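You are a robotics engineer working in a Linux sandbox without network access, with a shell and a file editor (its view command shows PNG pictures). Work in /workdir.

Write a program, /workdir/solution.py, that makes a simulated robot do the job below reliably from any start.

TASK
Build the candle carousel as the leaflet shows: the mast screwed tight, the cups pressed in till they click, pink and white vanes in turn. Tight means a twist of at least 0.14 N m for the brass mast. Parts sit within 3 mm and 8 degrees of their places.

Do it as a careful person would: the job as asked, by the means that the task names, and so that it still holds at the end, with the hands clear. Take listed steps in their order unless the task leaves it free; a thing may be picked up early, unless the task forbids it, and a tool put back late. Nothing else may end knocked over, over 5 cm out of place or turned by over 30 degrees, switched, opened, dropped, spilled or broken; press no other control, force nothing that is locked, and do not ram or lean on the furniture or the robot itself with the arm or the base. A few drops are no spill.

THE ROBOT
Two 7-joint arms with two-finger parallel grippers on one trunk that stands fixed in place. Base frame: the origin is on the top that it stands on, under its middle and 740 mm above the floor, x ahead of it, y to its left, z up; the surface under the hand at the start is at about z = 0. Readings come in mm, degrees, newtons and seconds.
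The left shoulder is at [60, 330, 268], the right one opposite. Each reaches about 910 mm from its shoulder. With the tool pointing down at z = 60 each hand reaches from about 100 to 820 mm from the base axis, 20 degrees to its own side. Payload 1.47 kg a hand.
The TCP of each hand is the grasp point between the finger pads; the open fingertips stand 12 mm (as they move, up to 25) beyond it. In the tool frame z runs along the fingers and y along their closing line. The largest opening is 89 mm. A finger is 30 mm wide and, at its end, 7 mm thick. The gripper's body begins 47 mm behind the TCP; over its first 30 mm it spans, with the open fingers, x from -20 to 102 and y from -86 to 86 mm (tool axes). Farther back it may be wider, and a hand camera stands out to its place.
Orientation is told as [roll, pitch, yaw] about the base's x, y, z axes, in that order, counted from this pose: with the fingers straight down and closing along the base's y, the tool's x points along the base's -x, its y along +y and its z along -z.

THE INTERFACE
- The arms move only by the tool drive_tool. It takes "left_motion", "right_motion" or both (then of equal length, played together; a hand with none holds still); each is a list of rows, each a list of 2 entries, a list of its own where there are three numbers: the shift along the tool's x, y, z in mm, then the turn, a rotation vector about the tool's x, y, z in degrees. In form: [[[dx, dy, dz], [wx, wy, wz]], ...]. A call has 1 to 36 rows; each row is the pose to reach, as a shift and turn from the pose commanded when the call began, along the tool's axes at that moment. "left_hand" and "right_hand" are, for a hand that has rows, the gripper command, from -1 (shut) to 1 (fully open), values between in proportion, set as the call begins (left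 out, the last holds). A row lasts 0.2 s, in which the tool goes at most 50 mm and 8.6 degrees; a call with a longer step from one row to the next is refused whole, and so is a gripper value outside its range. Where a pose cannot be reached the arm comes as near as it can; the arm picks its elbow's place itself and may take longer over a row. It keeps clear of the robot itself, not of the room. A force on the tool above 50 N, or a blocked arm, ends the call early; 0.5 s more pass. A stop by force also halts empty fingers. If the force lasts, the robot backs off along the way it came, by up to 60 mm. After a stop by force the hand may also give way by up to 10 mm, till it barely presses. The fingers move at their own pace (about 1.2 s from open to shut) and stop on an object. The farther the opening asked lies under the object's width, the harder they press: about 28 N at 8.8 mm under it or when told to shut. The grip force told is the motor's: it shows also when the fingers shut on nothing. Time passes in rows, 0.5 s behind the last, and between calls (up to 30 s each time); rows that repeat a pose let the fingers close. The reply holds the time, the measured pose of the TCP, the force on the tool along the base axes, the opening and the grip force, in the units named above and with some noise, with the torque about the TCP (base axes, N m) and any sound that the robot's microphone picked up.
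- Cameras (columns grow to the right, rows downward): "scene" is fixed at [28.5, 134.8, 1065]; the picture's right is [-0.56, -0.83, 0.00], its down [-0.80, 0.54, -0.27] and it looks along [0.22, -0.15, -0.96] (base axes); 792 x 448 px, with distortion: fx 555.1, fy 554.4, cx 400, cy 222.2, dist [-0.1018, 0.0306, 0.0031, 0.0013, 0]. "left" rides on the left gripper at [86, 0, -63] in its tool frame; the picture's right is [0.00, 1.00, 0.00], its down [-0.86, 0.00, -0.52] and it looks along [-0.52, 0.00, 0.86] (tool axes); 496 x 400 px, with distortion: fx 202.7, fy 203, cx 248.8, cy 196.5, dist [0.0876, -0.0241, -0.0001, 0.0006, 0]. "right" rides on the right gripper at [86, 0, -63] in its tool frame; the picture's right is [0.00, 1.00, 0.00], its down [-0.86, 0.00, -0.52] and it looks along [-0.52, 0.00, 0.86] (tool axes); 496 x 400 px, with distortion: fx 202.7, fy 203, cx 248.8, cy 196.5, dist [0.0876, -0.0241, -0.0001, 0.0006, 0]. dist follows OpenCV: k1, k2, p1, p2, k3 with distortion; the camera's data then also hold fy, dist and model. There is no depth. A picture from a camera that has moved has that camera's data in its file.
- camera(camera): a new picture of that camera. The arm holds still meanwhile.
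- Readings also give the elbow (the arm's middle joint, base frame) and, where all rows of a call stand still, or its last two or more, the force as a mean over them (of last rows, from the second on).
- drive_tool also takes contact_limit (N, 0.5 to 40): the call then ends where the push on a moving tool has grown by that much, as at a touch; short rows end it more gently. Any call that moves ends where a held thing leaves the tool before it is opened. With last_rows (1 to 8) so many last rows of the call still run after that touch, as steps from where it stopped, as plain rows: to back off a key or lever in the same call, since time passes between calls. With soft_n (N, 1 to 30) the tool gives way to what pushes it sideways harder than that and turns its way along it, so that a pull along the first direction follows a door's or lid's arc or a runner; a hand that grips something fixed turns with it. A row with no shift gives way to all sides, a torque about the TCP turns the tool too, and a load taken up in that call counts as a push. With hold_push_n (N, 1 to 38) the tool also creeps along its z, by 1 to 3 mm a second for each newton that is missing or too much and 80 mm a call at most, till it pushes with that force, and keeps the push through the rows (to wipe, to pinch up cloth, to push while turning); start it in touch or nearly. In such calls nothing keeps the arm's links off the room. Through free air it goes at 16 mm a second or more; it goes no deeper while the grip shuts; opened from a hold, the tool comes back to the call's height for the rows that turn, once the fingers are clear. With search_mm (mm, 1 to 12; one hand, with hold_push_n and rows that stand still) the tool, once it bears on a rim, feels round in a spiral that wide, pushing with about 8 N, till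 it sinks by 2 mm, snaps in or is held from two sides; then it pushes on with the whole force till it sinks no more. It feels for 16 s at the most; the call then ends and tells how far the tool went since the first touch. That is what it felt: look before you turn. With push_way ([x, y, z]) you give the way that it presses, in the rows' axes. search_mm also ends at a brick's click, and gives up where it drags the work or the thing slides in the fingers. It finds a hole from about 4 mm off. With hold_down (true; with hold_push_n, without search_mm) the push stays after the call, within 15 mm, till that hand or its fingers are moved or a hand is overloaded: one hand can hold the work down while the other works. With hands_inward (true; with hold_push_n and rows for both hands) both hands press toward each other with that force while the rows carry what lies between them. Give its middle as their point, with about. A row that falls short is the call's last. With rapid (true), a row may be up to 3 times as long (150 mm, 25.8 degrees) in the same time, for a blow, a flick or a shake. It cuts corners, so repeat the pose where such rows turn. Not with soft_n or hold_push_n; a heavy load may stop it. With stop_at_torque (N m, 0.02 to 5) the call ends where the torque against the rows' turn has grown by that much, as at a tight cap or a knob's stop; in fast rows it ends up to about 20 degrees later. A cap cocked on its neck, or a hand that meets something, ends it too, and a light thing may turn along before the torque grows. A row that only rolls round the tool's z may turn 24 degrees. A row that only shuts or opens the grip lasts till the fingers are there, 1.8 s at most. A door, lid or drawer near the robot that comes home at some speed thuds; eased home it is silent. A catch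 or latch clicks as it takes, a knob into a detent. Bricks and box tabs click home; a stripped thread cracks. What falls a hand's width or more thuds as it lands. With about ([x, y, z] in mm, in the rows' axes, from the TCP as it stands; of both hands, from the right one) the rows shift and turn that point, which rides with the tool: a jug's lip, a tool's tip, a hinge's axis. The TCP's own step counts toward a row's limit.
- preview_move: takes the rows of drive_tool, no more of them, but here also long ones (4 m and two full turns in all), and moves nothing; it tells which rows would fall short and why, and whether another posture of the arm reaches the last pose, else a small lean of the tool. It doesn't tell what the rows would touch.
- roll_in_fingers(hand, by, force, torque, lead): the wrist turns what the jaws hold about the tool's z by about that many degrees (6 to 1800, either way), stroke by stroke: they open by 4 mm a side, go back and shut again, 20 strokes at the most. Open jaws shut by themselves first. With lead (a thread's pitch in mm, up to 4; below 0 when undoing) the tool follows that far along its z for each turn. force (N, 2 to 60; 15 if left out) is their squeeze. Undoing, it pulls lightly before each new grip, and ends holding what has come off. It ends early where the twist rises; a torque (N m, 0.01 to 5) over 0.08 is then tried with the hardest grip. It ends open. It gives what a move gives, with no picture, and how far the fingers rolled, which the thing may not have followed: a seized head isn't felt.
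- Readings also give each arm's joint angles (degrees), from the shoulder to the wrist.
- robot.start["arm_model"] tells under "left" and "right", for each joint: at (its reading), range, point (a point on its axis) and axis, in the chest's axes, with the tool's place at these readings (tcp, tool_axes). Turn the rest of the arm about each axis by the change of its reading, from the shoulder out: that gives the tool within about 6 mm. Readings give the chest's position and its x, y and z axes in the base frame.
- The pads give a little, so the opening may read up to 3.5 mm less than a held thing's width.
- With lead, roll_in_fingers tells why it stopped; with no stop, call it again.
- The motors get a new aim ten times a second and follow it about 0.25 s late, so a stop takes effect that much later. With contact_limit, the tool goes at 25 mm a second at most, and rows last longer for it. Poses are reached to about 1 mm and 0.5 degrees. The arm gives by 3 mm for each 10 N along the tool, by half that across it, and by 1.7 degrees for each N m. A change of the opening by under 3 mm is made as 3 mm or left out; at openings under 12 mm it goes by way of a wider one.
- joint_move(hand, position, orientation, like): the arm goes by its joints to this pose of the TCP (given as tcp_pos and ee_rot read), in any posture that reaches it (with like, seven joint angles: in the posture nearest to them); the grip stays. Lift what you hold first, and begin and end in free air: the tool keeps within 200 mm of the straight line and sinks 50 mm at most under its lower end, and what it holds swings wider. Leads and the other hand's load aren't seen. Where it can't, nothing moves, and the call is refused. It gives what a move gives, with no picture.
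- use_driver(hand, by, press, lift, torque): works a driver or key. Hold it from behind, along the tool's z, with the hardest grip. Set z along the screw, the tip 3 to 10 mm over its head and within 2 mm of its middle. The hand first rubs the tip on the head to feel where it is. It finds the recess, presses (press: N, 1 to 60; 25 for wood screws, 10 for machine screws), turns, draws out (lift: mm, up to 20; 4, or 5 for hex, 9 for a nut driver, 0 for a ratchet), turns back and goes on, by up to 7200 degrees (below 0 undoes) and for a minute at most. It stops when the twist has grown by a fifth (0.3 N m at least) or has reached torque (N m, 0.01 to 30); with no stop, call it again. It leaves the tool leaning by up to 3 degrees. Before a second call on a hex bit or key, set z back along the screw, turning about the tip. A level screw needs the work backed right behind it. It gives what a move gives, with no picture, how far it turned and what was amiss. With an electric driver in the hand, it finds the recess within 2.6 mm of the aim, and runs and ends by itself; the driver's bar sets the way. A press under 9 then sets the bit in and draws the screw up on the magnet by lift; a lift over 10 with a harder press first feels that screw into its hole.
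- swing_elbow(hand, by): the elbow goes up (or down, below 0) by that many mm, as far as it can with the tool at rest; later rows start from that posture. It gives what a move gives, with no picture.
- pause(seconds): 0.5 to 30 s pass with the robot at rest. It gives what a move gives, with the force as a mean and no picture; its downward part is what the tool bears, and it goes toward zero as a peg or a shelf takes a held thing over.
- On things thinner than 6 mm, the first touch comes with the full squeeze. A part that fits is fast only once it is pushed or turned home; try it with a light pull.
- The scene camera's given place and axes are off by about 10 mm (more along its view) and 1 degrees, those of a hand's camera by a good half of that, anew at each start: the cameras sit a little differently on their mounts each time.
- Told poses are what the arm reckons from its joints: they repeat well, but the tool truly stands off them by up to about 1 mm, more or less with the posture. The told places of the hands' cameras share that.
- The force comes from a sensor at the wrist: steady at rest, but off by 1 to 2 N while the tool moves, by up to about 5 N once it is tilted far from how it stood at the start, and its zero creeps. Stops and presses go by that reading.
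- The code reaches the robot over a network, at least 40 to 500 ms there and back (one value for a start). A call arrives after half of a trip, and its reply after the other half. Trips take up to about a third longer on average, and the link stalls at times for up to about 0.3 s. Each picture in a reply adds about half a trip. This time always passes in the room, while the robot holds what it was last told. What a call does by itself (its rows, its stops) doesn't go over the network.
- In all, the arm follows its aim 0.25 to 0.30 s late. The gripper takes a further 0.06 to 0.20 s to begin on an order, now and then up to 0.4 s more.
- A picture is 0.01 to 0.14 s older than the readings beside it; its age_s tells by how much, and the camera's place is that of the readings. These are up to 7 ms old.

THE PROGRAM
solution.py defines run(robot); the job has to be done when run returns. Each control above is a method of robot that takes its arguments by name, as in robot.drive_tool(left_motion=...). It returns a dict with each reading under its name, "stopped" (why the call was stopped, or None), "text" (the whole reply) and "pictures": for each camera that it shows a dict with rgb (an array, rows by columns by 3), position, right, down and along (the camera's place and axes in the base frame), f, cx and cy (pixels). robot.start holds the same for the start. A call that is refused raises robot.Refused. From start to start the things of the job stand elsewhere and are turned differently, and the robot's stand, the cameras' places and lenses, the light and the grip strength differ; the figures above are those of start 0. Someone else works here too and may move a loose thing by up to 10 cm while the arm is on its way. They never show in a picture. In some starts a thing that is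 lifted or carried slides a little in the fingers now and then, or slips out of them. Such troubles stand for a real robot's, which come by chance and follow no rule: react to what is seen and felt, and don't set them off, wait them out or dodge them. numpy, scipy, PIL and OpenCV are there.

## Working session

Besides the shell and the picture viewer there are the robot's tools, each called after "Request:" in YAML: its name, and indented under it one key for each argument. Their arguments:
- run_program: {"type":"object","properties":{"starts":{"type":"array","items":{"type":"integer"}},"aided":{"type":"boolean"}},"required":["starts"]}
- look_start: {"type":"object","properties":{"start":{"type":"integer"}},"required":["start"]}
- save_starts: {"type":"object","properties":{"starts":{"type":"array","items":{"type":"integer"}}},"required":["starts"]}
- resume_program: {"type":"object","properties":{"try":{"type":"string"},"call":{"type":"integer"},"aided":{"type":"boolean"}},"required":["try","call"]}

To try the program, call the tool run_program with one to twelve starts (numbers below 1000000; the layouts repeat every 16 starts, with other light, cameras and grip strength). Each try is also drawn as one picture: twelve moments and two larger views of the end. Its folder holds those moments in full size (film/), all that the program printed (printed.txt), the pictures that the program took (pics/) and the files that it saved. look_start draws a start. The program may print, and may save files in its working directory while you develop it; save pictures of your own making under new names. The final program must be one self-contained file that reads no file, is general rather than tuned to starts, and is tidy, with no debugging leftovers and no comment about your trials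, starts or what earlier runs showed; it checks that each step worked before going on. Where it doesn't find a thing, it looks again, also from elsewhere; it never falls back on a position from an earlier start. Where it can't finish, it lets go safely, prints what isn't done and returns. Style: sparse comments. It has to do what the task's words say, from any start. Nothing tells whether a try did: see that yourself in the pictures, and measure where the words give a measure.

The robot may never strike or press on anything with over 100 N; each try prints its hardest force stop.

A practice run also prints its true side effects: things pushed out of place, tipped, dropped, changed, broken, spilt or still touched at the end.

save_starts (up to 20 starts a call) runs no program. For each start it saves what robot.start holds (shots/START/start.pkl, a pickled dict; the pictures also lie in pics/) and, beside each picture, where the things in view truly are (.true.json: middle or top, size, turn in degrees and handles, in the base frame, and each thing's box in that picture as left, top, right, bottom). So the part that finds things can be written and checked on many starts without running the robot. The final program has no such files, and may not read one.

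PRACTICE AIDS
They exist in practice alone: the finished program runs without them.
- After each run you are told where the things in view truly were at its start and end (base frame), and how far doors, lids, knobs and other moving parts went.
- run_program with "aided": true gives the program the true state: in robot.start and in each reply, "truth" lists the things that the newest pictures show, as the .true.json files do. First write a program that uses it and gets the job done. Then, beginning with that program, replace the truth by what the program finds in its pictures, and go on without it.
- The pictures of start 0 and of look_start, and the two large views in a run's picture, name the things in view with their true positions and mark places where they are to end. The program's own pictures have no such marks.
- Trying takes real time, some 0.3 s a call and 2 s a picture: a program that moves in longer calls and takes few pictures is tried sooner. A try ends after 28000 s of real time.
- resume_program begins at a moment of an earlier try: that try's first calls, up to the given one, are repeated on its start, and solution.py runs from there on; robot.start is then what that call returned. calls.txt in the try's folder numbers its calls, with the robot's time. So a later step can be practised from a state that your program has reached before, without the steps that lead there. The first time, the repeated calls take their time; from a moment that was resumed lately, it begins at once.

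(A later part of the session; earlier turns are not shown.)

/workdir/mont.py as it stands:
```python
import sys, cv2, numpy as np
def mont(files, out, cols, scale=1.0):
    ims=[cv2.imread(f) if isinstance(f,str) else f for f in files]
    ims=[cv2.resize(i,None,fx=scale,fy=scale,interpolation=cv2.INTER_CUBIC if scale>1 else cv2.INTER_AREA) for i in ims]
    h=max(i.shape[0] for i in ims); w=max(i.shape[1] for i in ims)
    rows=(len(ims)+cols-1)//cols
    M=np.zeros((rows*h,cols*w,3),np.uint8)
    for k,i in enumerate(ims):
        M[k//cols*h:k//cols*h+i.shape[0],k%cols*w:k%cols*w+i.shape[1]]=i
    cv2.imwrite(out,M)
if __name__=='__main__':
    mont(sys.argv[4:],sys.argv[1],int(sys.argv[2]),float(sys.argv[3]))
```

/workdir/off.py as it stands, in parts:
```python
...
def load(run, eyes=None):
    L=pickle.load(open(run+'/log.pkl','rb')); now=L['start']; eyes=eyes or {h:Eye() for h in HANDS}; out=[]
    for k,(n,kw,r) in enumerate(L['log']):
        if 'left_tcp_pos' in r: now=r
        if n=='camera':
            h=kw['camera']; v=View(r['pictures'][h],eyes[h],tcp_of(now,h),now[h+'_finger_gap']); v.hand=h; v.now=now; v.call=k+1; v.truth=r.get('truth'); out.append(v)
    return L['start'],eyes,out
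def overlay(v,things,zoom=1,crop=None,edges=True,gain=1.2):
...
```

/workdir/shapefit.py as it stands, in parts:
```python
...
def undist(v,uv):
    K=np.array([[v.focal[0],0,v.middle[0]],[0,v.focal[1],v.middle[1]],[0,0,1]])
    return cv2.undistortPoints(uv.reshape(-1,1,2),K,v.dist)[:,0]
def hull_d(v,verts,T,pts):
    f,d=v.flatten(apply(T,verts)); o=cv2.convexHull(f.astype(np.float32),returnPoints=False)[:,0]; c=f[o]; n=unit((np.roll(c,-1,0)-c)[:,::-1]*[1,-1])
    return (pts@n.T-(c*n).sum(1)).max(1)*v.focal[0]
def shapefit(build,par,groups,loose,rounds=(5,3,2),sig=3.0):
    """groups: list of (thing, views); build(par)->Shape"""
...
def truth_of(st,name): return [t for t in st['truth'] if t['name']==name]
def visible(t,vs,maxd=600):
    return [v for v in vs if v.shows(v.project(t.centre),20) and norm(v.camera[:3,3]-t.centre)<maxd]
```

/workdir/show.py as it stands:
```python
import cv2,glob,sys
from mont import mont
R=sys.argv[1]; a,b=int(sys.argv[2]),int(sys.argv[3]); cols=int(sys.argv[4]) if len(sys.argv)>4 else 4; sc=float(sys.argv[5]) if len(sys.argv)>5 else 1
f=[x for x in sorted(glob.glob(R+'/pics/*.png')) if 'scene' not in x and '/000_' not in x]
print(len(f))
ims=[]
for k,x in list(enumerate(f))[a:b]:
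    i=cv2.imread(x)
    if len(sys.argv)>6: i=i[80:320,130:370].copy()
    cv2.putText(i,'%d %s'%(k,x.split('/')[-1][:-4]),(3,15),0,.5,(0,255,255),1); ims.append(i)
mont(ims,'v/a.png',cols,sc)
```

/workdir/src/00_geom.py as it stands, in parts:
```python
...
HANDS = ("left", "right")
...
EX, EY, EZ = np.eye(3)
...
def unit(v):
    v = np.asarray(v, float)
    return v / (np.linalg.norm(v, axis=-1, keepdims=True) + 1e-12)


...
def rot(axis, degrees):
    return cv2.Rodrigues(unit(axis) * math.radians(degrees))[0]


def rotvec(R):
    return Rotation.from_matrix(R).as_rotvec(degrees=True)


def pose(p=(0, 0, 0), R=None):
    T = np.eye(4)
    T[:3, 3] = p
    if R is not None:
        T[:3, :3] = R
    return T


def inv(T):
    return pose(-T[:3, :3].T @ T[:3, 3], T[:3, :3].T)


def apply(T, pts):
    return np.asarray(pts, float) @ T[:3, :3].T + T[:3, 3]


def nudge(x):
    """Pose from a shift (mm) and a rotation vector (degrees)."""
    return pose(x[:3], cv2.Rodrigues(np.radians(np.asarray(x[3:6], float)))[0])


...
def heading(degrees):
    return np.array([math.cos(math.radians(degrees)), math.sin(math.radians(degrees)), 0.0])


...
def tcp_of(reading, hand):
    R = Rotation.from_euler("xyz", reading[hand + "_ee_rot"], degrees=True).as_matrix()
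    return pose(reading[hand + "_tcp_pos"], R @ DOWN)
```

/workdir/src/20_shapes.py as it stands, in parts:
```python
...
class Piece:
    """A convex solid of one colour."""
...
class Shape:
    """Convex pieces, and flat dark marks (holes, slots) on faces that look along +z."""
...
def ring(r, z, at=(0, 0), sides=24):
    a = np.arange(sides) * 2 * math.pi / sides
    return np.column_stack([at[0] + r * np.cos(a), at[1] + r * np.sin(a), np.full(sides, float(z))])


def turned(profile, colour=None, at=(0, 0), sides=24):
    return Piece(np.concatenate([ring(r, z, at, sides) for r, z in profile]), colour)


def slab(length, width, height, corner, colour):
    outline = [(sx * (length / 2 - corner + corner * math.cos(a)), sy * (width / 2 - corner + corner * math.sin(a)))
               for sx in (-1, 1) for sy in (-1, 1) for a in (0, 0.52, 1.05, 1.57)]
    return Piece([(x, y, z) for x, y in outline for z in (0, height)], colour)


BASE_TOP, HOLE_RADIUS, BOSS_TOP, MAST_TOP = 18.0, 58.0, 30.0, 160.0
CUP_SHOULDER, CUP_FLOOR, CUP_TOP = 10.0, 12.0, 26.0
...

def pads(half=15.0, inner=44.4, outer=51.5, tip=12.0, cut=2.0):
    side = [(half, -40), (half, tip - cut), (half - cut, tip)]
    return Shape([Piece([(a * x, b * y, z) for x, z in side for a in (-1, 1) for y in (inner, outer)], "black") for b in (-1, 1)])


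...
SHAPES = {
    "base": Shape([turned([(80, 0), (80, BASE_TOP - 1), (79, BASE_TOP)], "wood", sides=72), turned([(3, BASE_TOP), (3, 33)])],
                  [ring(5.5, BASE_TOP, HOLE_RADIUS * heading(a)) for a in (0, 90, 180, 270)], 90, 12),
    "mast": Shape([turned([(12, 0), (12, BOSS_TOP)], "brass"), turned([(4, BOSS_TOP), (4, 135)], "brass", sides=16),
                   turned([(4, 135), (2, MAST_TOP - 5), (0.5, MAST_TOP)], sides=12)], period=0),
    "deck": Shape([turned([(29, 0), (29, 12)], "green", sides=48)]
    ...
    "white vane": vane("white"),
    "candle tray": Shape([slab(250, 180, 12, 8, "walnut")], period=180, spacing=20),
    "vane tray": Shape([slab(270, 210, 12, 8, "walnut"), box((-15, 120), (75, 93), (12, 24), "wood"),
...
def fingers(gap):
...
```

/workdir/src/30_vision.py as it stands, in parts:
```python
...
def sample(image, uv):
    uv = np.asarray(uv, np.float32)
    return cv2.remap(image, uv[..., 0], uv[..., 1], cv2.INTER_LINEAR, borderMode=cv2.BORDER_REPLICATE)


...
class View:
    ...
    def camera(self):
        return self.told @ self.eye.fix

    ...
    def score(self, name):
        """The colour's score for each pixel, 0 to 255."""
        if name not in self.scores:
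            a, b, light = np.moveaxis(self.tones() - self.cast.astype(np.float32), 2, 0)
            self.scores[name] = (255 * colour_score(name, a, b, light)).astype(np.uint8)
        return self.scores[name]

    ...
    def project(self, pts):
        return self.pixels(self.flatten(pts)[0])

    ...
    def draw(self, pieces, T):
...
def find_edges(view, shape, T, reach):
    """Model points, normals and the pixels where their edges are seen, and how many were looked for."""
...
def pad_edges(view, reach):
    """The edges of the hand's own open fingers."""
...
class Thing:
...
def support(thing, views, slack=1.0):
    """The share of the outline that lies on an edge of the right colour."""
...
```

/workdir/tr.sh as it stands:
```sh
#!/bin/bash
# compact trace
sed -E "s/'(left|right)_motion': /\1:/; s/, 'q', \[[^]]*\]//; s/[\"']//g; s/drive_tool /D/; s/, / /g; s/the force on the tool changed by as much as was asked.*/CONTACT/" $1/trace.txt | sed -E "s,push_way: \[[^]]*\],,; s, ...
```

```bash
cd /workdir && ./tr.sh runs/015_start0 40 230; python show.py runs/015_start0 0 14 4 1.5 c
```

```text
# 1 D{left:(5 )} t 343.1 ([308.1 140.7 349.0] [-0.1 -0.1 -106.9] F [-1.2 0.2 -0.2] M [-0.02 -0.18 0.0] gap 27.7 0.1) [ ]
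# 2 D{left:(13 )} t 346.5 ([308.5 491.8 348.4] [-0.1 -0.2 -106.8] F [-0.8 0.2 0.0] M [-0.02 -0.12 -0.01] gap 27.7 0.0) [ ]
# 3 D{right:(6 )} t 348.6 ([299.3 -192.0 366.2] [127.5 49.7 43.8] F [-0.2 0.5 0.2] M [-0.02 -0.01 0.1] gap 88.8 0.0) [ ]
# 4 joint_move {hand: right position: [229.0 -141.0 340.0] orientation: [0.0 0.0 -169.99999999982995] like: [-19.0 -9.5 -3.6 141.5 4.6 161.1 -72.2]} t 353.2 ([228.8 -140.6 340.0] [0.1 0.0 -169.8] F [0.1 0.0 0.2] M [0.01 0.02 0.0] 
# 5 D{right:(8 ) right_hand: -0.18918918918918914} t 355.6 ([229.1 -141.3 140.1] [0.0 -0.2 -170.4] F [-0.1 0.1 0.5] M [-0.01 -0.02 0.01] gap 36.1 0.1) [ ]
# 7 D{right:(5 )} t 358.1 ([229.3 -141.1 82.7] [-0.1 0.3 -169.9] F [-0.3 0.3 0.5] M [-0.05 -0.04 0.01] gap 36.1 0.0) [ ]
# 8 D{right:(4 ) right_hand: -1.0} t 360.3 ([229.3 -141.1 82.7] [-0.1 0.4 -169.9] F [-0.3 0.2 0.4] M [-0.02 -0.05 0.0] gap 15.7 27.6) [ ]
# 10 D{right:(8 )} t 363.1 ([229.7 -140.8 283.1] [-0.1 0.3 -169.9] F [-0.4 0.6 -0.3] M [-0.08 -0.05 0.0] gap 15.7 27.4) [ ]
# 11 D{right:(10 )} t 365.9 ([327.1 86.9 272.4] [0.1 0.1 -169.9] F [-0.4 0.4 -0.6] M [-0.06 -0.06 0.01] gap 15.7 28.1) [ ]
# 13 D{right:(23 ) contact_limit: 2} t 369.5 ([326.9 86.2 242.3] [0.1 0.2 -169.9] F [0.2 0.9 -0.3] M [0.01 -0.08 0.0] gap 15.7 27.9) [  stopped in row 12 (right hand): CONTACT
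# 15 D{right:(8 ) hold_push_n: 3} t 372.3 ([326.4 86.1 235.9] [0.0 0.3 -169.9] F [1.0 1.5 0.7] M [0.1 -0.08 0.01] gap 15.7 28.1) [ ]
# 17 D{right:(3 ) right_hand: -0.2792792792792792} t 374.5 ([326.5 86.1 235.2] [-0.1 0.0 -169.9] F [-0.1 0.1 0.6] M [-0.02 -0.01 0.0] gap 31.9 0.0) [ ]
# 19 D{right:(4 )} t 376.4 ([326.8 85.5 295.3] [-0.1 0.0 -169.9] F [-0.5 0.1 0.5] M [-0.01 -0.07 0.0] gap 31.9 0.0) [ ]
   TRUTH rotor hub [326.0 86.0 192.0] -88.0 2 [156.0 228.0]
# 22 pause {seconds: 5} t 383.0 ([308.6 491.3 348.3] [-0.1 -0.1 -106.9] F [-1.0 0.4 -0.2] M [-0.04 -0.15 -0.01] gap 27.7 0.0) ([326.8 85.6 295.2] [-0.1 0.0 -169.9] F [-0.2 0.1 0.5] M [-0.02 -0.03 0.0] gap 31.9 0.0 q [-48 -36 84 10
   TRUTH rotor hub [326.0 86.0 192.0] -88.0 2 [156.0 228.0]
7
```

View /workdir/v/a.png

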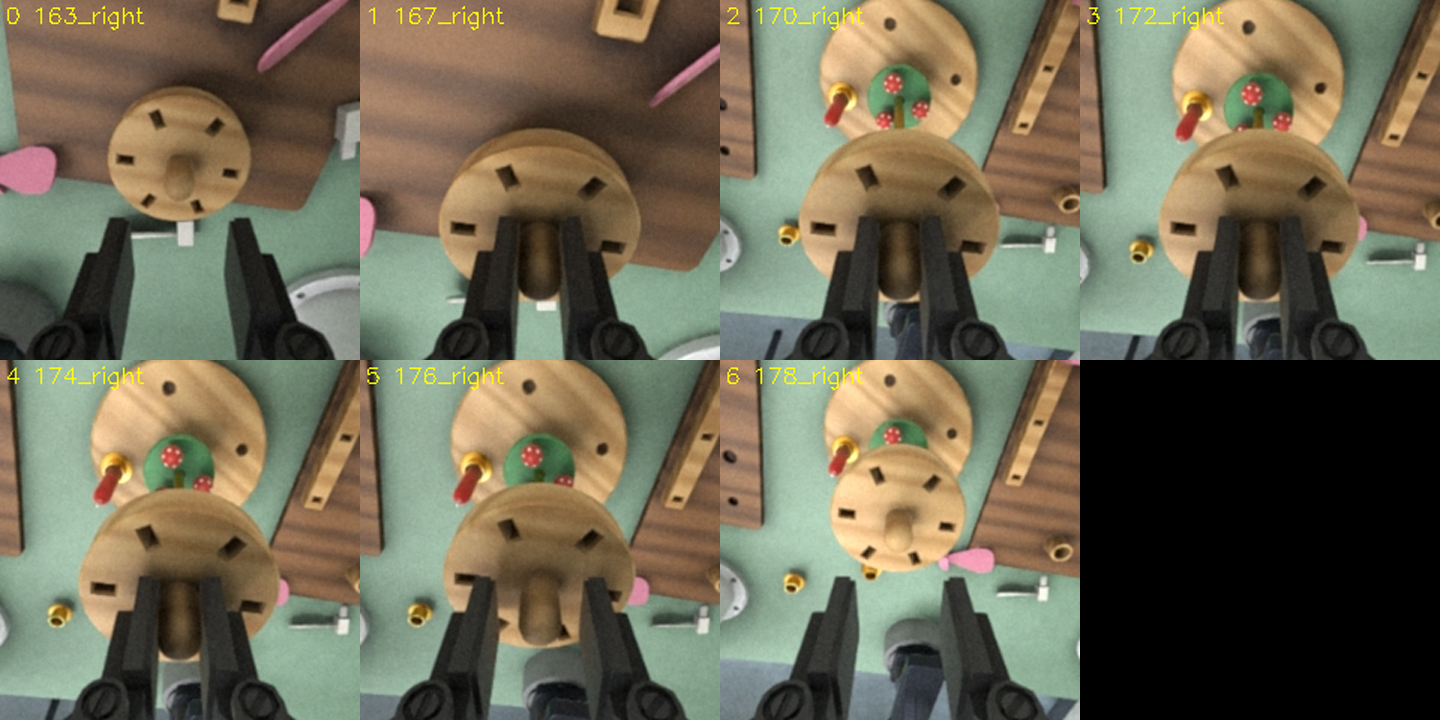

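```bash
cd /workdir && cat > t4.py <<'E'
exec(open('off.py').read()); exec(open('shapefit.py').read())
def mkbase(p):
    return Shape([turned([(80, 0), (80, 22 - p['ch']), (80-p['cw'], 22)], "wood", sides=72), turned([(3, 22), (3, 33)])],
                  [ring(p['hr'], 22+p['dz'], p['R'] * heading(a)) for a in (0, 90, 180, 270)], 90, 12)
pb=dict(ch=3,cw=3,hr=5.3,R=58,dz=0)
def mktray(p): return Shape([slab(p['L'], p['W'], p['H'], p['c'], "walnut")], period=180, spacing=20)
pt=dict(L=254,W=182,H=12,c=8)
SHAPES['base']=mkbase(pb); SHAPES['pads']=pads(15,44.3,51.6,12.3,1.3); SHAPES['candle tray']=mktray(pt)
D={}
for s in (3,9,12,14):
    st,eyes,V=load(f'runs/007_start{s}')
    b=truth_of(st,'carousel base')[0]; base=Thing('base',pose([*b['centre'][:2],0],rot(EZ,b['yaw']+45)))
    m=truth_of(st,'brass mast')[0]; R=rot(EZ,m['yaw']+90)
    ct=Thing('candle tray',pose(np.array([*m['centre'][:2],0])+R@[-75,57,0],R))
    fit([base,ct],V,STANDING,reaches=(14,9,6,4,3),eyes=list(eyes.values()))
    D[s]=(st,eyes,V,base,ct)
for it in range(3):
    pb=shapefit(mkbase,pb,[(d[3],visible(d[3],d[2])) for d in D.values()],STANDING,rounds=(3,))
    pt=shapefit(mktray,pt,[(d[4],visible(d[4],d[2])) for d in D.values()],STANDING,rounds=(3,))
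    for s,d in D.items(): fit(list(d[3:5]),d[2],STANDING,reaches=(4,3),eyes=list(d[1].values()))
for s,d in D.items():
    print(s,truth_of(d[0],'carousel base')[0]['centre'],d[3].centre,d[3].quality,[np.r_[e.fix[:3,3],rotvec(e.fix[:3,:3])] for e in d[1].values()])
pickle.dump({s:([e.fix for e in d[1].values()],d[3].T,d[4].T) for s,d in D.items()},open('cal.pkl','wb'))
E
time python t4.py
```

```text
3 8007 med 0.492 {'ch': 4.49, 'cw': 3.94, 'hr': 5.31, 'R': 57.88, 'dz': -1.5}
3 5047 med 0.285 {'L': 254.65, 'W': 182.42, 'H': 10.7, 'c': 7.93}
3 8002 med 0.428 {'ch': 4.67, 'cw': 5.0, 'hr': 5.3, 'R': 57.9, 'dz': -2.05}
3 5050 med 0.247 {'L': 255.07, 'W': 183.01, 'H': 9.85, 'c': 8.09}
3 7995 med 0.408 {'ch': 4.79, 'cw': 5.69, 'hr': 5.3, 'R': 57.93, 'dz': -2.33}
3 5052 med 0.229 {'L': 255.23, 'W': 183.3, 'H': 9.48, 'c': 8.22}
3 [413.0, 22.0, 17.0] [413.32  23.14  16.52] 0.7326392344907451 [array([ 3.71,  2.08, -1.37, -0.27,  0.06, -0.22]), array([ 1.93,  1.61, 13.1 , -0.02,  0.68, -0.13])]
9 [359.0, 253.0, 17.0] [359.2  252.97  16.47] 0.7816954650694359 [array([-0.09, -1.14, 11.48,  0.09,  0.31,  0.61]), array([ 2.11, -0.99, -2.14,  0.35,  0.23, -0.03])]
12 [381.0, -48.0, 17.0] [381.29 -47.94  16.56] 0.7730760718627502 [array([ 0.99, -5.7 , -0.99,  0.04,  0.02, -0.11]), array([-1.74,  2.48, 11.16, -0.06,  0.19,  0.46])]
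14 [360.0, -55.0, 17.0] [359.66 -54.89  16.45] 0.776076794097938 [array([ 6.48,  2.76, 13.16, -0.27,  0.35, -0.15]), array([ 0.94,  7.7 , -0.93,  0.1 , -0.33,  0.08])]
real	0m14.026s
user	0m16.180s
sys	0m0.595s
```

```bash
cd /workdir && sed -i "s/\[(80, 0), (80, 22 - p\['ch'\]), (80-p\['cw'\], 22)\]/[(p['r']-p['bw'],p['b']),(p['r'], p['b']+2), (p['r'], 22 - p['ch']), (p['r']-p['cw'], 22)]/; s/22+p\['dz'\]/22/; s/pb=dict(.*/pb=dict(r=80,ch=3,cw=3,hr=5.3,R=58,b=1,bw=1)/; s/^def mktray.*/def mktray(p): return Shape([Piece(slab(p['L'], p['W'], 12-p['b'], p['c'], 'walnut').vertices+[0,0,p['b']],'walnut')], period=180, spacing=20)/; s/H=12,c=8/b=1,c=8/; s/range(3):/range(5):/" t4.py && cat >> t4.py <<'E'
for s,d in D.items():
    for h in HANDS:
        e=d[1][h]; keep=e.fix; e.fix=np.eye(4); v=View(d[0]['pictures'][h],e,tcp_of(d[0],h),88.8)
        fit([],[v],reaches=(30,30,15,8,4,2),eyes=[e]); print('    fingers only',np.r_[e.fix[:3,3],rotvec(e.fix[:3,:3])]); e.fix=keep
d=D[9]; vs=visible(d[3],d[2],430)[:6]
mont([overlay(v,[d[3]],3,(d[3].centre,75)) for v in vs],'v/a.png',3)
E
python t4.py | tail -n 14
```

```text
3 7939 med 0.315 {'r': 79.06, 'ch': 2.65, 'cw': 3.01, 'hr': 5.3, 'R': 57.55, 'b': 2.67, 'bw': 0.27}
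3 5025 med 0.306 {'L': 254.11, 'W': 181.75, 'b': 7.95, 'c': 7.7}
3 [413.0, 22.0, 17.0] [412.65  22.05  17.67] 0.8450590488043095 [array([ 3.8 ,  2.2 , -2.61, -0.31,  0.04, -0.08]), array([ 1.87,  1.49, 13.09, -0.14,  0.68, -0.19])]
9 [359.0, 253.0, 17.0] [358.78 252.31  17.62] 0.851711577374092 [array([-0.08, -1.14, 11.22,  0.01,  0.3 ,  0.59]), array([ 2.13, -1.17, -2.17,  0.24,  0.2 , -0.08])]
12 [381.0, -48.0, 17.0] [381.23 -48.89  17.7 ] 0.842728122323612 [array([ 1.14, -5.66, -2.08,  0.  ,  0.03, -0.07]), array([-1.79,  2.39, 11.14, -0.19,  0.2 ,  0.41])]
14 [360.0, -55.0, 17.0] [359.77 -55.88  17.59] 0.7948358696361513 [array([ 6.38,  2.94, 12.77, -0.24,  0.44, -0.1 ]), array([ 0.87,  7.63, -1.06,  0.02, -0.32,  0.05])]
    fingers only [ 5.41  2.4  -3.21  0.41 -0.15 -0.04]
    fingers only [ 1.24  2.37 12.42  0.5   0.94 -0.3 ]
    fingers only [ 0.16  1.09 10.95  1.02  0.5   0.58]
    fingers only [ 2.42 -0.18 -2.51  0.81  0.11 -0.04]
    fingers only [ 2.06 -5.4  -2.47  0.66 -0.04 -0.05]
    fingers only [-0.79  3.39 10.57  0.61 -0.21  0.66]
    fingers only [ 6.14  3.88 13.17  0.04  0.71 -0.2 ]
    fingers only [ 1.13  8.52 -1.15  0.66 -0.05  0.08]
```

View /workdir/v/a.png

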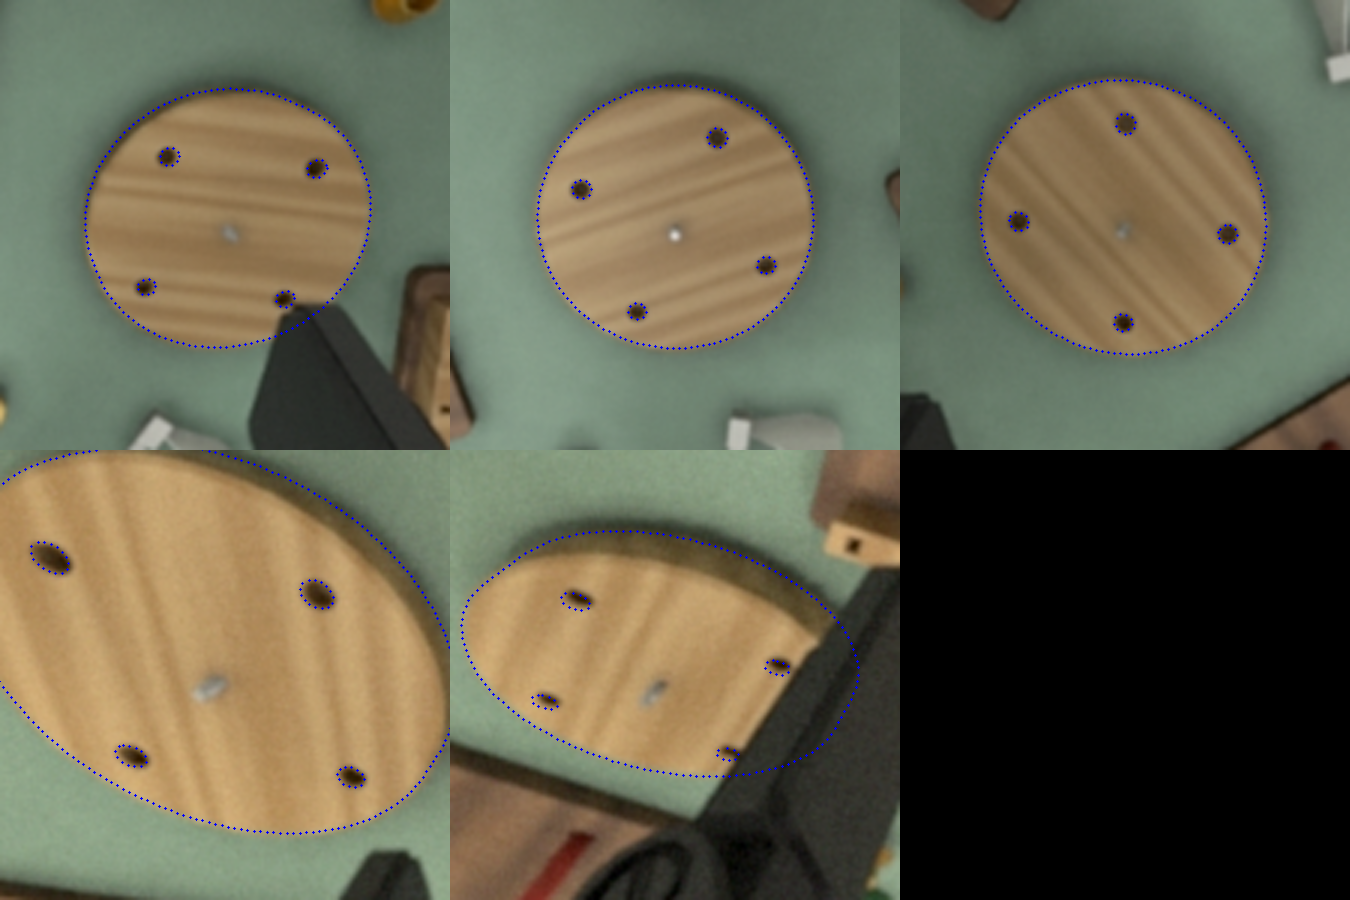

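```bash
cd /workdir && cat > t5.py <<'E'
exec(open('off.py').read()); exec(open('shapefit.py').read())
def mkbase(p):
    return Shape([turned([(p['r']-p['bw'],p['b']),(p['r'], p['b']+2), (p['r'], 22 - p['ch']), (p['r']-p['cw'], 22)], "wood", sides=72), turned([(3, 22), (3, 33)])],
                  [ring(p['hr'], 22, 58 * heading(a)) for a in (0, 90, 180, 270)], 90, 12)
pb=dict(r=80,ch=3,cw=3,hr=5.3,b=0,bw=0.5)
SHAPES['base']=mkbase(pb); SHAPES['pads']=pads(15,44.3,51.6,12.3,1.3)
SHAPES['candle tray']=Shape([slab(255.2,183.3,12,8,'walnut')], period=180, spacing=20)
cal=pickle.load(open('cal.pkl','rb')); D={}
for s in (3,9,12,14):
    st,eyes,V=load(f'runs/007_start{s}')
    for e,f in zip(eyes.values(),cal[s][0]): e.fix=f
    base=Thing('base',cal[s][1]); ct=Thing('candle tray',cal[s][2]); D[s]=(st,eyes,V,base,ct)
    for v in V: v.gap=0
for it in range(3):
    for s,d in D.items(): fit([d[3]],d[2],STANDING,reaches=(4,3,3),eyes=list(d[1].values()))
    pb=shapefit(mkbase,pb,[(d[3],visible(d[3],d[2])) for d in D.values()],STANDING,rounds=(3,))
for s,d in D.items():
    print(s,truth_of(d[0],'carousel base')[0]['centre'],d[3].centre,round(d[3].quality,2),[np.r_[e.fix[:3,3],rotvec(e.fix[:3,:3])] for e in d[1].values()])
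def padfit(vs):
    obs=[]
    for v in vs:
        p,n,hit,c=pad_edges(v,6); obs.append((v,undist(v,hit),p[:,1]>0))
    def res(x):
        S=pads(15,x[0],x[0]+7.3,x[1],1.3); return np.concatenate([np.where(side,hull_d(v,S.pieces[1].vertices+[x[2],x[3],0],v.tool,f),hull_d(v,S.pieces[0].vertices+[x[2],x[3],0],v.tool,f)) for v,f,side in obs])
    r=least_squares(res,[44.4,12,0,0],loss='cauchy',f_scale=.7); print(r.x,np.median(abs(r.fun)).round(2))
ims=[]
for s,d in D.items():
    for h in HANDS:
        vs=[v for v in d[2] if v.hand==h][:4]; padfit(vs)
    v=vs[1]; t=Thing('pads',v.tool); ims.append(overlay(v,[t],4,(apply(v.tool,[0,48,-5]),45),gain=2))
mont(ims,'v/a.png',4)
E
python t5.py
```

```text
3 8100 med 0.29 {'r': 79.49, 'ch': 2.34, 'cw': 2.47, 'hr': 5.37, 'b': 0.91, 'bw': 3.15}
3 8097 med 0.238 {'r': 79.35, 'ch': 2.12, 'cw': 2.16, 'hr': 5.38, 'b': 1.42, 'bw': 3.44}
3 8094 med 0.23 {'r': 79.31, 'ch': 2.0, 'cw': 1.92, 'hr': 5.37, 'b': 1.66, 'bw': 3.54}
3 [413.0, 22.0, 17.0] [413.11  22.79  17.18] 0.89 [array([ 4.08,  1.69, -3.09, -0.39, -0.01, -0.16]), array([ 1.92,  1.71, 11.23, -0.06,  0.7 , -0.2 ])]
9 [359.0, 253.0, 17.0] [359.11 252.2   17.1 ] 0.91 [array([ 1.44, -2.36,  9.59, -0.11,  0.1 ,  0.49]), array([ 2.65, -1.56, -3.74,  0.19,  0.18, -0.05])]
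12 [381.0, -48.0, 17.0] [381.48 -48.23  17.18] 0.9 [array([ 2.48, -5.51, -2.72,  0.01, -0.14, -0.15]), array([-1.78,  1.97,  9.21, -0.27,  0.24,  0.46])]
14 [360.0, -55.0, 17.0] [359.94 -55.08  17.08] 0.89 [array([ 8.7 ,  3.48, 10.67, -0.24,  0.13, -0.23]), array([ 1.03,  6.94, -3.12, -0.11, -0.3 ,  0.06])]
[43.93 10.78  1.01  0.68] 0.43
[44.   10.16  1.28 -0.04] 0.53
[44.05 10.56  2.04  1.03] 0.52
[43.88 10.3   2.17  0.51] 0.42
[43.33  9.41  2.28  1.88] 0.55
[44.25 10.52  1.55  0.11] 0.43
[43.97  9.39  0.81  1.48] 0.63
[44.08 10.13  1.89  0.11] 0.37
```

View /workdir/v/a.png

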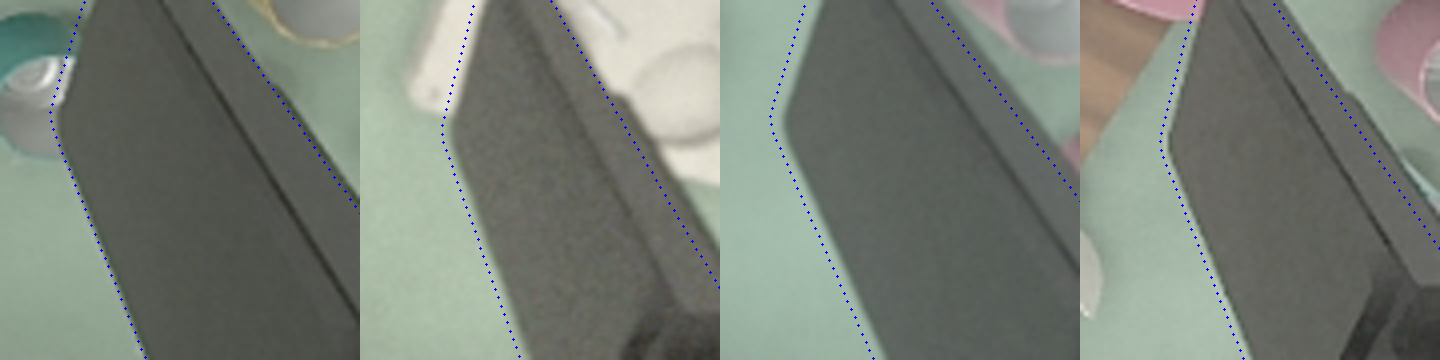

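```bash
cd /workdir && cat > t6.py <<'E'
exec(open('t5.py').read().split('def padfit')[0])
for mode in ('none','f','z','fz','k'):
  out=[]
  for s,d in D.items():
    base=d[3]; obs=[]
    for v in d[2]:
        p,n,hit,c=find_edges(v,base.shape,base.T,3)
        if len(p)>10: obs.append((v,False,p,n,hit))
    for h in HANDS:
        for v in [v for v in d[2] if v.hand==h][:3]:
            p,n,hit,c=pad_edges(v,6); obs.append((v,True,p,n,hit))
    keep={h:d[1][h].fix.copy() for h in HANDS}; f0={id(v):(v.focal.copy(),v.dist.copy()) for v in d[2]}
    def res(x):
        for i,h in enumerate(HANDS): d[1][h].fix=keep[h]@nudge(x[7*i:7*i+6])
        T=base.T@nudge([x[14],x[15],x[17]*('z' in mode),0,0,x[16]]); r=[]
        for v,pad,p,n,hit in obs:
            e=x[7*HANDS.index(v.hand)+6]
            v.focal=f0[id(v)][0]*(1+0.01*e*('f' in mode)); v.dist=f0[id(v)][1]+[0.01*e*('k' in mode),0,0,0,0]
            r.append(((v.project(apply(v.tool if pad else T,p))-hit)*n).sum(1)+(x[18] if pad else x[19]))
        return np.concatenate(r+[x*1e-2])
    r=least_squares(res,np.zeros(20),loss='cauchy',f_scale=.7); print(mode,s,round(r.cost,1),r.x[[6,13,17,18,19]]); res(np.zeros(20))
E
python t6.py | tail -n 20
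```

```text
none 3 444.2 [ 0.  -0.  -0.  -0.1 -0.1]
none 9 390.4 [ 0.   -0.   -0.   -0.24 -0.2 ]
none 12 571.1 [-0.   -0.   -0.   -0.24 -0.15]
none 14 463.9 [-0.    0.   -0.   -0.07 -0.09]
f 3 391.8 [-0.6  -0.63 -0.    0.03 -0.01]
f 9 316.4 [-0.71 -1.   -0.    0.1  -0.08]
f 12 497.1 [-0.4  -0.91  0.   -0.1  -0.04]
f 14 399.4 [-1.21 -0.85  0.   -0.03  0.04]
z 3 369.0 [-0.   -0.   -1.46  0.13 -0.04]
z 9 337.9 [ 0.    0.   -1.54  0.02 -0.11]
z 12 531.6 [ 0.    0.   -0.98 -0.05 -0.09]
z 14 415.5 [ 0.   -0.   -1.81  0.05  0.03]
fz 3 366.2 [ 0.15 -0.18 -1.45  0.12 -0.02]
fz 9 316.4 [-0.73 -1.02  0.05  0.1  -0.08]
fz 12 493.0 [-0.2  -0.8  -0.41 -0.05 -0.03]
fz 14 397.3 [-0.93 -0.71 -0.48  0.    0.05]
k 3 381.3 [-0.46 -0.6  -0.    0.06  0.  ]
k 9 357.3 [-0.79 -0.4   0.   -0.11 -0.11]
k 12 517.5 [-0.28 -0.63 -0.   -0.13 -0.08]
k 14 417.2 [-0.97 -0.53  0.   -0.03  0.  ]
```

```bash
cd /workdir && sed -i "s/ring(p\['hr'\], 22, p\['R'\]/ring(p['hr'], 20.4, 58/; s/,R=58//; s/^def mktray.*/def mktray(p): return Shape([slab(p['L'], p['W'], p['H'], p['c'], 'walnut')], period=180, spacing=20)/; s/b=1,c=8/H=10,c=8/" t4.py && sed -i '/^for s,d in D.items():$/{N;/for h in HANDS/,$d}' t4.py && sed -i '/e=d\[1\]\[h\]; keep/,$d' t4.py && python t4.py | tail -n 6
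cat > cal.py <<'E'
exec(open('off.py').read()); exec(open('shapefit.py').read())
cal=pickle.load(open('cal.pkl','rb')); D={}
for s in (3,9,12,14):
    st,eyes,V=load(f'runs/007_start{s}')
    for e,f in zip(eyes.values(),cal[s][0]): e.fix=f
    D[s]=(st,eyes,V,Thing('base',cal[s][1]),Thing('candle tray',cal[s][2]))
def from_truth(t,kind,dyaw=0):
    S=SHAPES[kind]; return Thing(kind,pose([*t['centre'][:2],t['foot_top_z'][0]],rot(EZ,t['yaw']+dyaw)))
def eyes_of(run,**k):
    st,eyes,V=load(run)
    for h in HANDS: fit([],[View(st['pictures'][h],eyes[h],tcp_of(st,h),88.8)],reaches=(30,30,15,8,4,2),eyes=[eyes[h]])
    return st,eyes,V
E
cat > t7.py <<'E'
exec(open('cal.py').read())
st,eyes,V=eyes_of('runs/006_start0')
def side(v,T,a,ra,rb,s=6,g=.7):
    A,B=np.meshgrid(np.arange(*ra,1/s),np.arange(*rb,1/s)); X=T[:3,3]+A[...,None]*a+B[...,None]*T[:3,2]
    im=sample(v.rgb[...,::-1].copy(),v.project(X)); im=(255*(im/255.)**g).astype(np.uint8)
    for x in range(int(np.ceil(ra[0]/10))*10,ra[1],10):
        cv2.putText(im,str(x),(int((x-ra[0])*s)-8,12),0,.35,(255,0,0),1)
        for z in range(int(np.ceil(rb[0]/10))*10,rb[1],10): cv2.circle(im,(int((x-ra[0])*s),int((z-rb[0])*s)),1,(255,0,0),-1); cv2.putText(im,str(z),(0,int((z-rb[0])*s)+4),0,.35,(255,0,0),1)
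    return im
ims=[]
for k,ra,rb in ((2,(-30,30),(-15,55)),(4,(-75,20),(-15,55)),(8,(-48,48),(-10,80))):
    v=V[k]; o='right' if v.hand=='left' else 'left'; T=tcp_of(v.now,o); ax=unit(np.cross(EZ,T[:3,3]-v.camera[:3,3])); a=T[:3,0] if abs(T[:3,0]@ax)>0.6 else T[:3,1]
    print(k,inv(T)@v.camera[:,3]); ims.append(side(v,T,a,ra,rb,5.5))
mont(ims,'v/a.png',3)
E
python t7.py
```

```text
3 7945 med 0.274 {'r': 79.14, 'ch': 3.1, 'cw': 4.6, 'hr': 5.31, 'b': 2.1, 'bw': 0.29}
3 5056 med 0.228 {'L': 255.44, 'W': 183.6, 'H': 9.23, 'c': 8.22}
3 [413.0, 22.0, 17.0] [412.91  22.32  17.44] 0.8753812310294062 [array([ 3.78,  2.31, -1.93, -0.23,  0.06, -0.12]), array([ 1.87,  1.59, 13.07, -0.05,  0.69, -0.18])]
9 [359.0, 253.0, 17.0] [358.9  252.38  17.4 ] 0.8931594988364671 [array([-0.1 , -1.05, 11.34,  0.11,  0.33,  0.64]), array([ 2.08, -1.04, -2.17,  0.31,  0.23, -0.06])]
12 [381.0, -48.0, 17.0] [381.35 -48.61  17.54] 0.8628251860877941 [array([ 1.05, -5.5 , -1.57,  0.08,  0.03, -0.09]), array([-1.77,  2.42, 11.19, -0.13,  0.2 ,  0.45])]
14 [360.0, -55.0, 17.0] [359.76 -55.52  17.37] 0.8230242775382155 [array([ 6.46,  2.97, 12.87, -0.19,  0.39, -0.1 ]), array([ 0.92,  7.62, -0.94,  0.04, -0.33,  0.06])]
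2 [150.77   0.18  22.05   1.  ]
4 [  -0.03 -148.01   20.07    1.  ]
8 [153.84   2.01  47.13   1.  ]
```

View /workdir/v/a.png

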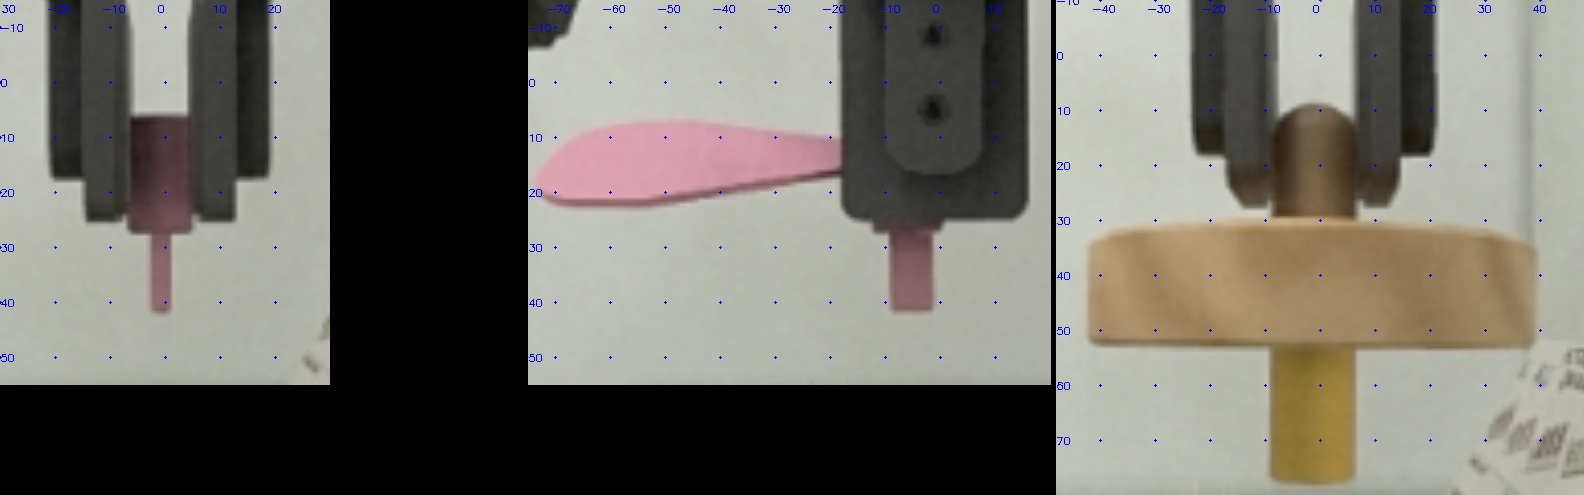

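```bash
cd /workdir && cat > t8.py <<'E'
exec(open('cal.py').read())
st,eyes,V=eyes_of('runs/006_start0')
def mkvane(p,colour='pink'):
    B=pose([0,0,p['z']],rot(EX,p['pitch']))
    edge=[(6,p['w0']),(p['u1'],p['w1']),(50,p['w2']),(57,p['w3']),(62,p['w4']),(p['end'],p['w5'])]
    blade=apply(B,[(u,s*v,w*p['t']) for u,v in edge for s in (-1,1) for w in (-1,1)])
    return Shape([box((-6,6),(-6,6),(0,p['h']),colour),box((-p['px'],p['px']),(-p['py'],p['py']),(-p['pl'],0),colour),Piece(blade,colour)],spacing=3)
class Held:  pass
for sign in (1,-1):
    pv=dict(z=13,pitch=30*sign,w0=5,u1=42,w1=13.5,w2=14.5,w3=13,w4=9,end=66,w5=3,t=1,h=20,px=4,py=1.7,pl=15)
    vs=[]
    for v in V[2:6]:
        w=copy.copy(v); T=tcp_of(v.now,'right'); w.told=inv(T)@v.told; w.blind=v.blind|((v.score('black')>127)&(w.draw(fingers(12)[0].pieces,np.eye(4))>0)).astype(np.uint8); vs.append(w)
    t=Thing('pink vane',pose([-5,0,27],np.diag([-1.,1,-1]))); t.shape=mkvane(pv)
    fit([t],vs,reaches=(5,4,3)); print(sign,t.quality,t.T[:3,3])
    if t.quality>0.55:
        pv=shapefit(mkvane,pv,[(t,vs)],FREE,rounds=(4,3,2)); print(support(t,vs),t.T)
        mont([overlay(v,[t],4,(t.centre,60)) for v in vs],'v/a.png',4)
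E
python t8.py
```

```text
1 0.7663827508046646 [-5.54 -0.54 26.69]
4 364 med 0.256 {'z': 13.85, 'pitch': 30.69, 'w0': 4.45, 'u1': 43.1, 'w1': 16.11, 'w2': 15.91, 'w3': 15.36, 'w4': 12.23, 'end': 64.87, 'w5': 6.16, 't': 0.6, 'h': 21.22, 'px': 3.94, 'py': 1.93, 'pl': 14.15}
3 368 med 0.245 {'z': 13.8, 'pitch': 30.77, 'w0': 4.64, 'u1': 43.53, 'w1': 16.18, 'w2': 15.9, 'w3': 15.39, 'w4': 12.24, 'end': 64.83, 'w5': 6.58, 't': 0.58, 'h': 21.62, 'px': 3.92, 'py': 1.91, 'pl': 14.21}
2 363 med 0.225 {'z': 13.88, 'pitch': 31.01, 'w0': 4.71, 'u1': 43.47, 'w1': 16.17, 'w2': 15.92, 'w3': 15.41, 'w4': 12.22, 'end': 64.9, 'w5': 6.65, 't': 0.51, 'h': 21.63, 'px': 3.94, 'py': 1.89, 'pl': 14.17}
0.8626615073615422 [[-1.   -0.   -0.01 -5.53]
 [-0.    1.    0.02 -0.23]
 [ 0.01  0.02 -1.   27.33]
 [ 0.    0.    0.    1.  ]]
-1 0.49170310417303004 [-5.83 -0.72 26.56]
```

View /workdir/v/a.png

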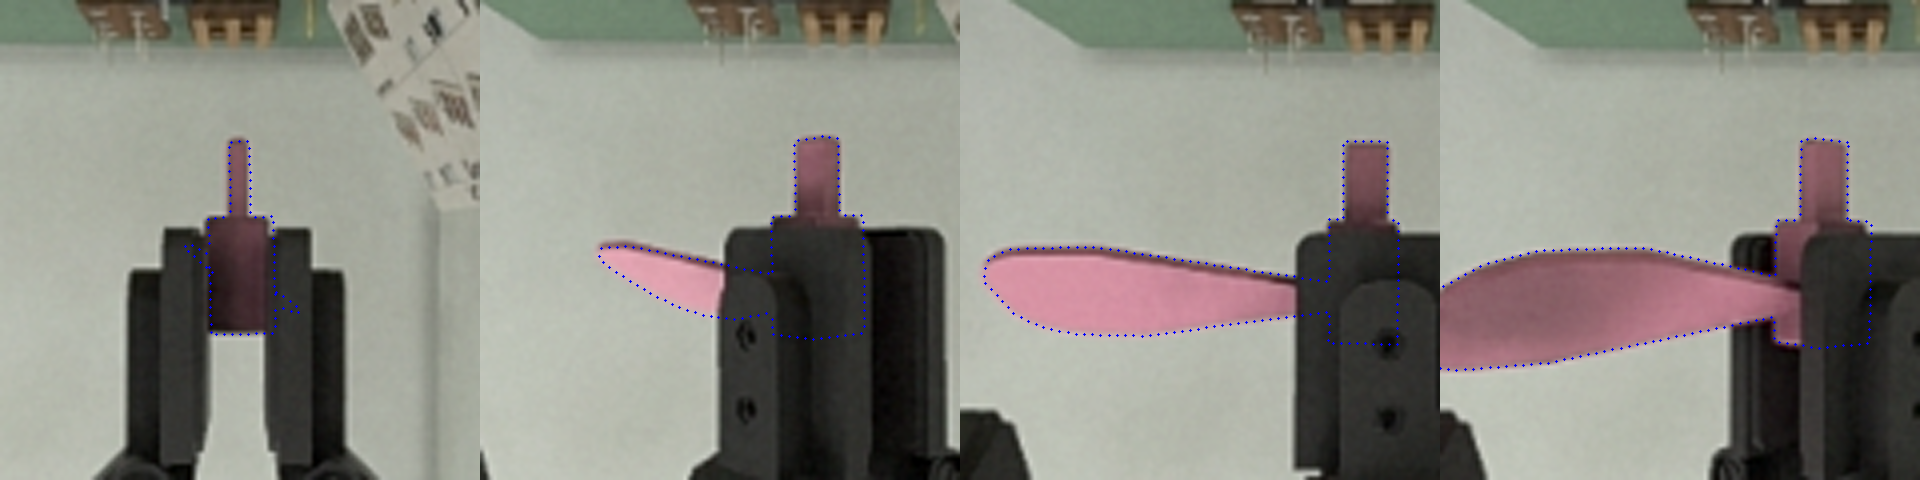

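```bash
cd /workdir && python - <<'E'
import re
s=open('src/20_shapes.py').read()
s=s.replace('def pads(half=15.0, inner=44.4, outer=51.5, tip=12.0, cut=2.0)','def pads(half=15.0, inner=44.3, outer=51.6, tip=12.3, cut=1.3)')
s=s.replace('''turned([(80, 0), (80, BASE_TOP - 1), (79, BASE_TOP)], "wood", sides=72)''','''turned([(79.3, 1.5), (79.3, 19), (75, BASE_TOP)], "wood", sides=72)''').replace('ring(5.5, BASE_TOP,','ring(5.3, BASE_TOP - 1.5,').replace('= 18.0, 58.0','= 22.0, 58.0')
s=s.replace('slab(250, 180, 12, 8','slab(255, 183, 10, 8')
open('src/20_shapes.py','w').write(s)
E
cat > t9.py <<'E'
exec(open('cal.py').read())
st,eyes,V8=eyes_of('runs/008_start0')
V13=load('runs/013_start0',eyes)[2]; V14=load('runs/014_start0',eyes)[2]; V15=load('runs/015_start0',eyes)[2]
E
sed -i "s/        if n=='camera':/        if n=='camera' and kw['camera']!='scene':/" off.py
cat >> t9.py <<'E'
base=Thing('base',pose([327,86,0],rot(EZ,-117+45)))
vs=[V13[2],V13[3],V13[7],V14[5],V14[8],V14[10],V15[2],V15[6]]
fit([base],vs,STANDING,reaches=(8,5,3),eyes=list(eyes.values())); print(base.T[:3,3],base.quality)
def mkcup(p): return Shape([turned([(5,0),(5,p['f0'])],'brass'),turned([(p['fb'],p['f0']),(p['fr'],p['f1']-1),(p['fr'],p['f1'])],'brass',sides=32),turned([(p['r'],p['f1']),(p['r'],p['top'])],'brass')],period=0,spacing=3)
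pc=dict(f0=10.5,fb=12,fr=15,f1=13,r=9.7,top=26)
SHAPES['cup']=mkcup(pc)
G=[(Thing('cup',pose([142,92,0])),[V13[5],V13[6],V13[2],V13[3],V8[0],V8[1],V8[2]]),(Thing('cup',pose([100,198,0])),[V13[5],V13[2],V8[0],V8[1],V8[2]])]
for s,d in D.items():
    for t in truth_of(d[0],'brass candle cup'):
        c=from_truth(t,'cup'); G.append((c,visible(c,d[2],420)))
pc=shapefit(mkcup,pc,G,(30,30,.02,.02,.02,.02))
print([round(support(*g),2) for g in G])
ims=[overlay(v,[G[0][0]],6,(G[0][0].centre,30)) for v in G[0][1][:4]]
def mkdeck(p):
    T=[p['R']*heading(a)[:2] for a in (0,120,240)]
    return Shape([turned([(p['r'],0),(p['r'],p['h'])],'green',sides=48)]+[turned([(p['c0'],p['z0']),(p['c1'],(p['z0']+p['z1'])/2),(3,p['z1'])],'red',at,12) for at in T]+[turned([(2.5,12),(2.5,24)],None,at,6) for at in T],period=120)
pd=dict(R=20,r=29,h=12,c0=8,z0=24,c1=7,z1=32); SHAPES['deck']=mkdeck(pd)
G=[(Thing('deck',pose([377,364,12],rot(EZ,-92))),[V13[0],V8[0],V8[1]]),(Thing('deck',pose([327,86,52],rot(EZ,-93))),[V14[10],V15[2],V13[4]][:2])]
for s,d in D.items():
    c=from_truth(truth_of(d[0],'toadstool deck')[0],'deck'); G.append((c,visible(c,d[2],420)))
pd=shapefit(mkdeck,pd,G,STANDING); print([round(support(*g),2) for g in G])
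ims+=[overlay(v,[G[0][0]],3,(G[0][0].centre,60)) for v in G[0][1][:2]]
def mkhub(p):
    S=np.array([(30+x*p['sx'],y*p['sy'],p['sz']) for x,y in ((-1,-1),(1,-1),(1,1),(-1,1))])
    return Shape([turned([(p['r'],p['b']),(p['r'],42-p['ch']),(p['r']-p['ch'],42)],'wood',sides=60),turned([(8,0),(8,26)],'brass'),turned([(8,42),(8,61),(6.5,65),(3,67.5)],'wood')],[S@rot(EZ,a).T for a in range(0,360,60)],60,5)
ph=dict(r=40,b=26,ch=1,sx=4.7,sy=2.7,sz=42); SHAPES['hub']=mkhub(ph)
G=[(Thing('hub',pose([229,-141,12],rot(EZ,-88))),[V15[0]]),(Thing('hub',pose([326.5,86,158],rot(EZ,-88))),[V15[6]])]
for s,d in D.items():
    c=from_truth(truth_of(d[0],'rotor hub')[0],'hub'); G.append((c,visible(c,d[2],420)))
ph=shapefit(mkhub,ph,G,STANDING); print([round(support(*g),2) for g in G])
ims+=[overlay(g[1][0],[g[0]],3,(g[0].centre,60)) for g in G[:2]]
m=Thing('mast',pose([380,276,12])); ims.append(overlay(V8[0],[m],3,(m.centre+[0,0,30],60)))
c=Thing('candle',pose([273,309,2])); ims.append(overlay(V14[7],[c],3,(c.centre,60)))
mont(ims,'v/a.png',5)
E
python t9.py
```

```text
Traceback (most recent call last):
  File "/workdir/t9.py", line 5, in <module>
    vs=[V13[2],V13[3],V13[7],V14[5],V14[8],V14[10],V15[2],V15[6]]
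                                           ~~~^^^^
IndexError: list index out of range
```

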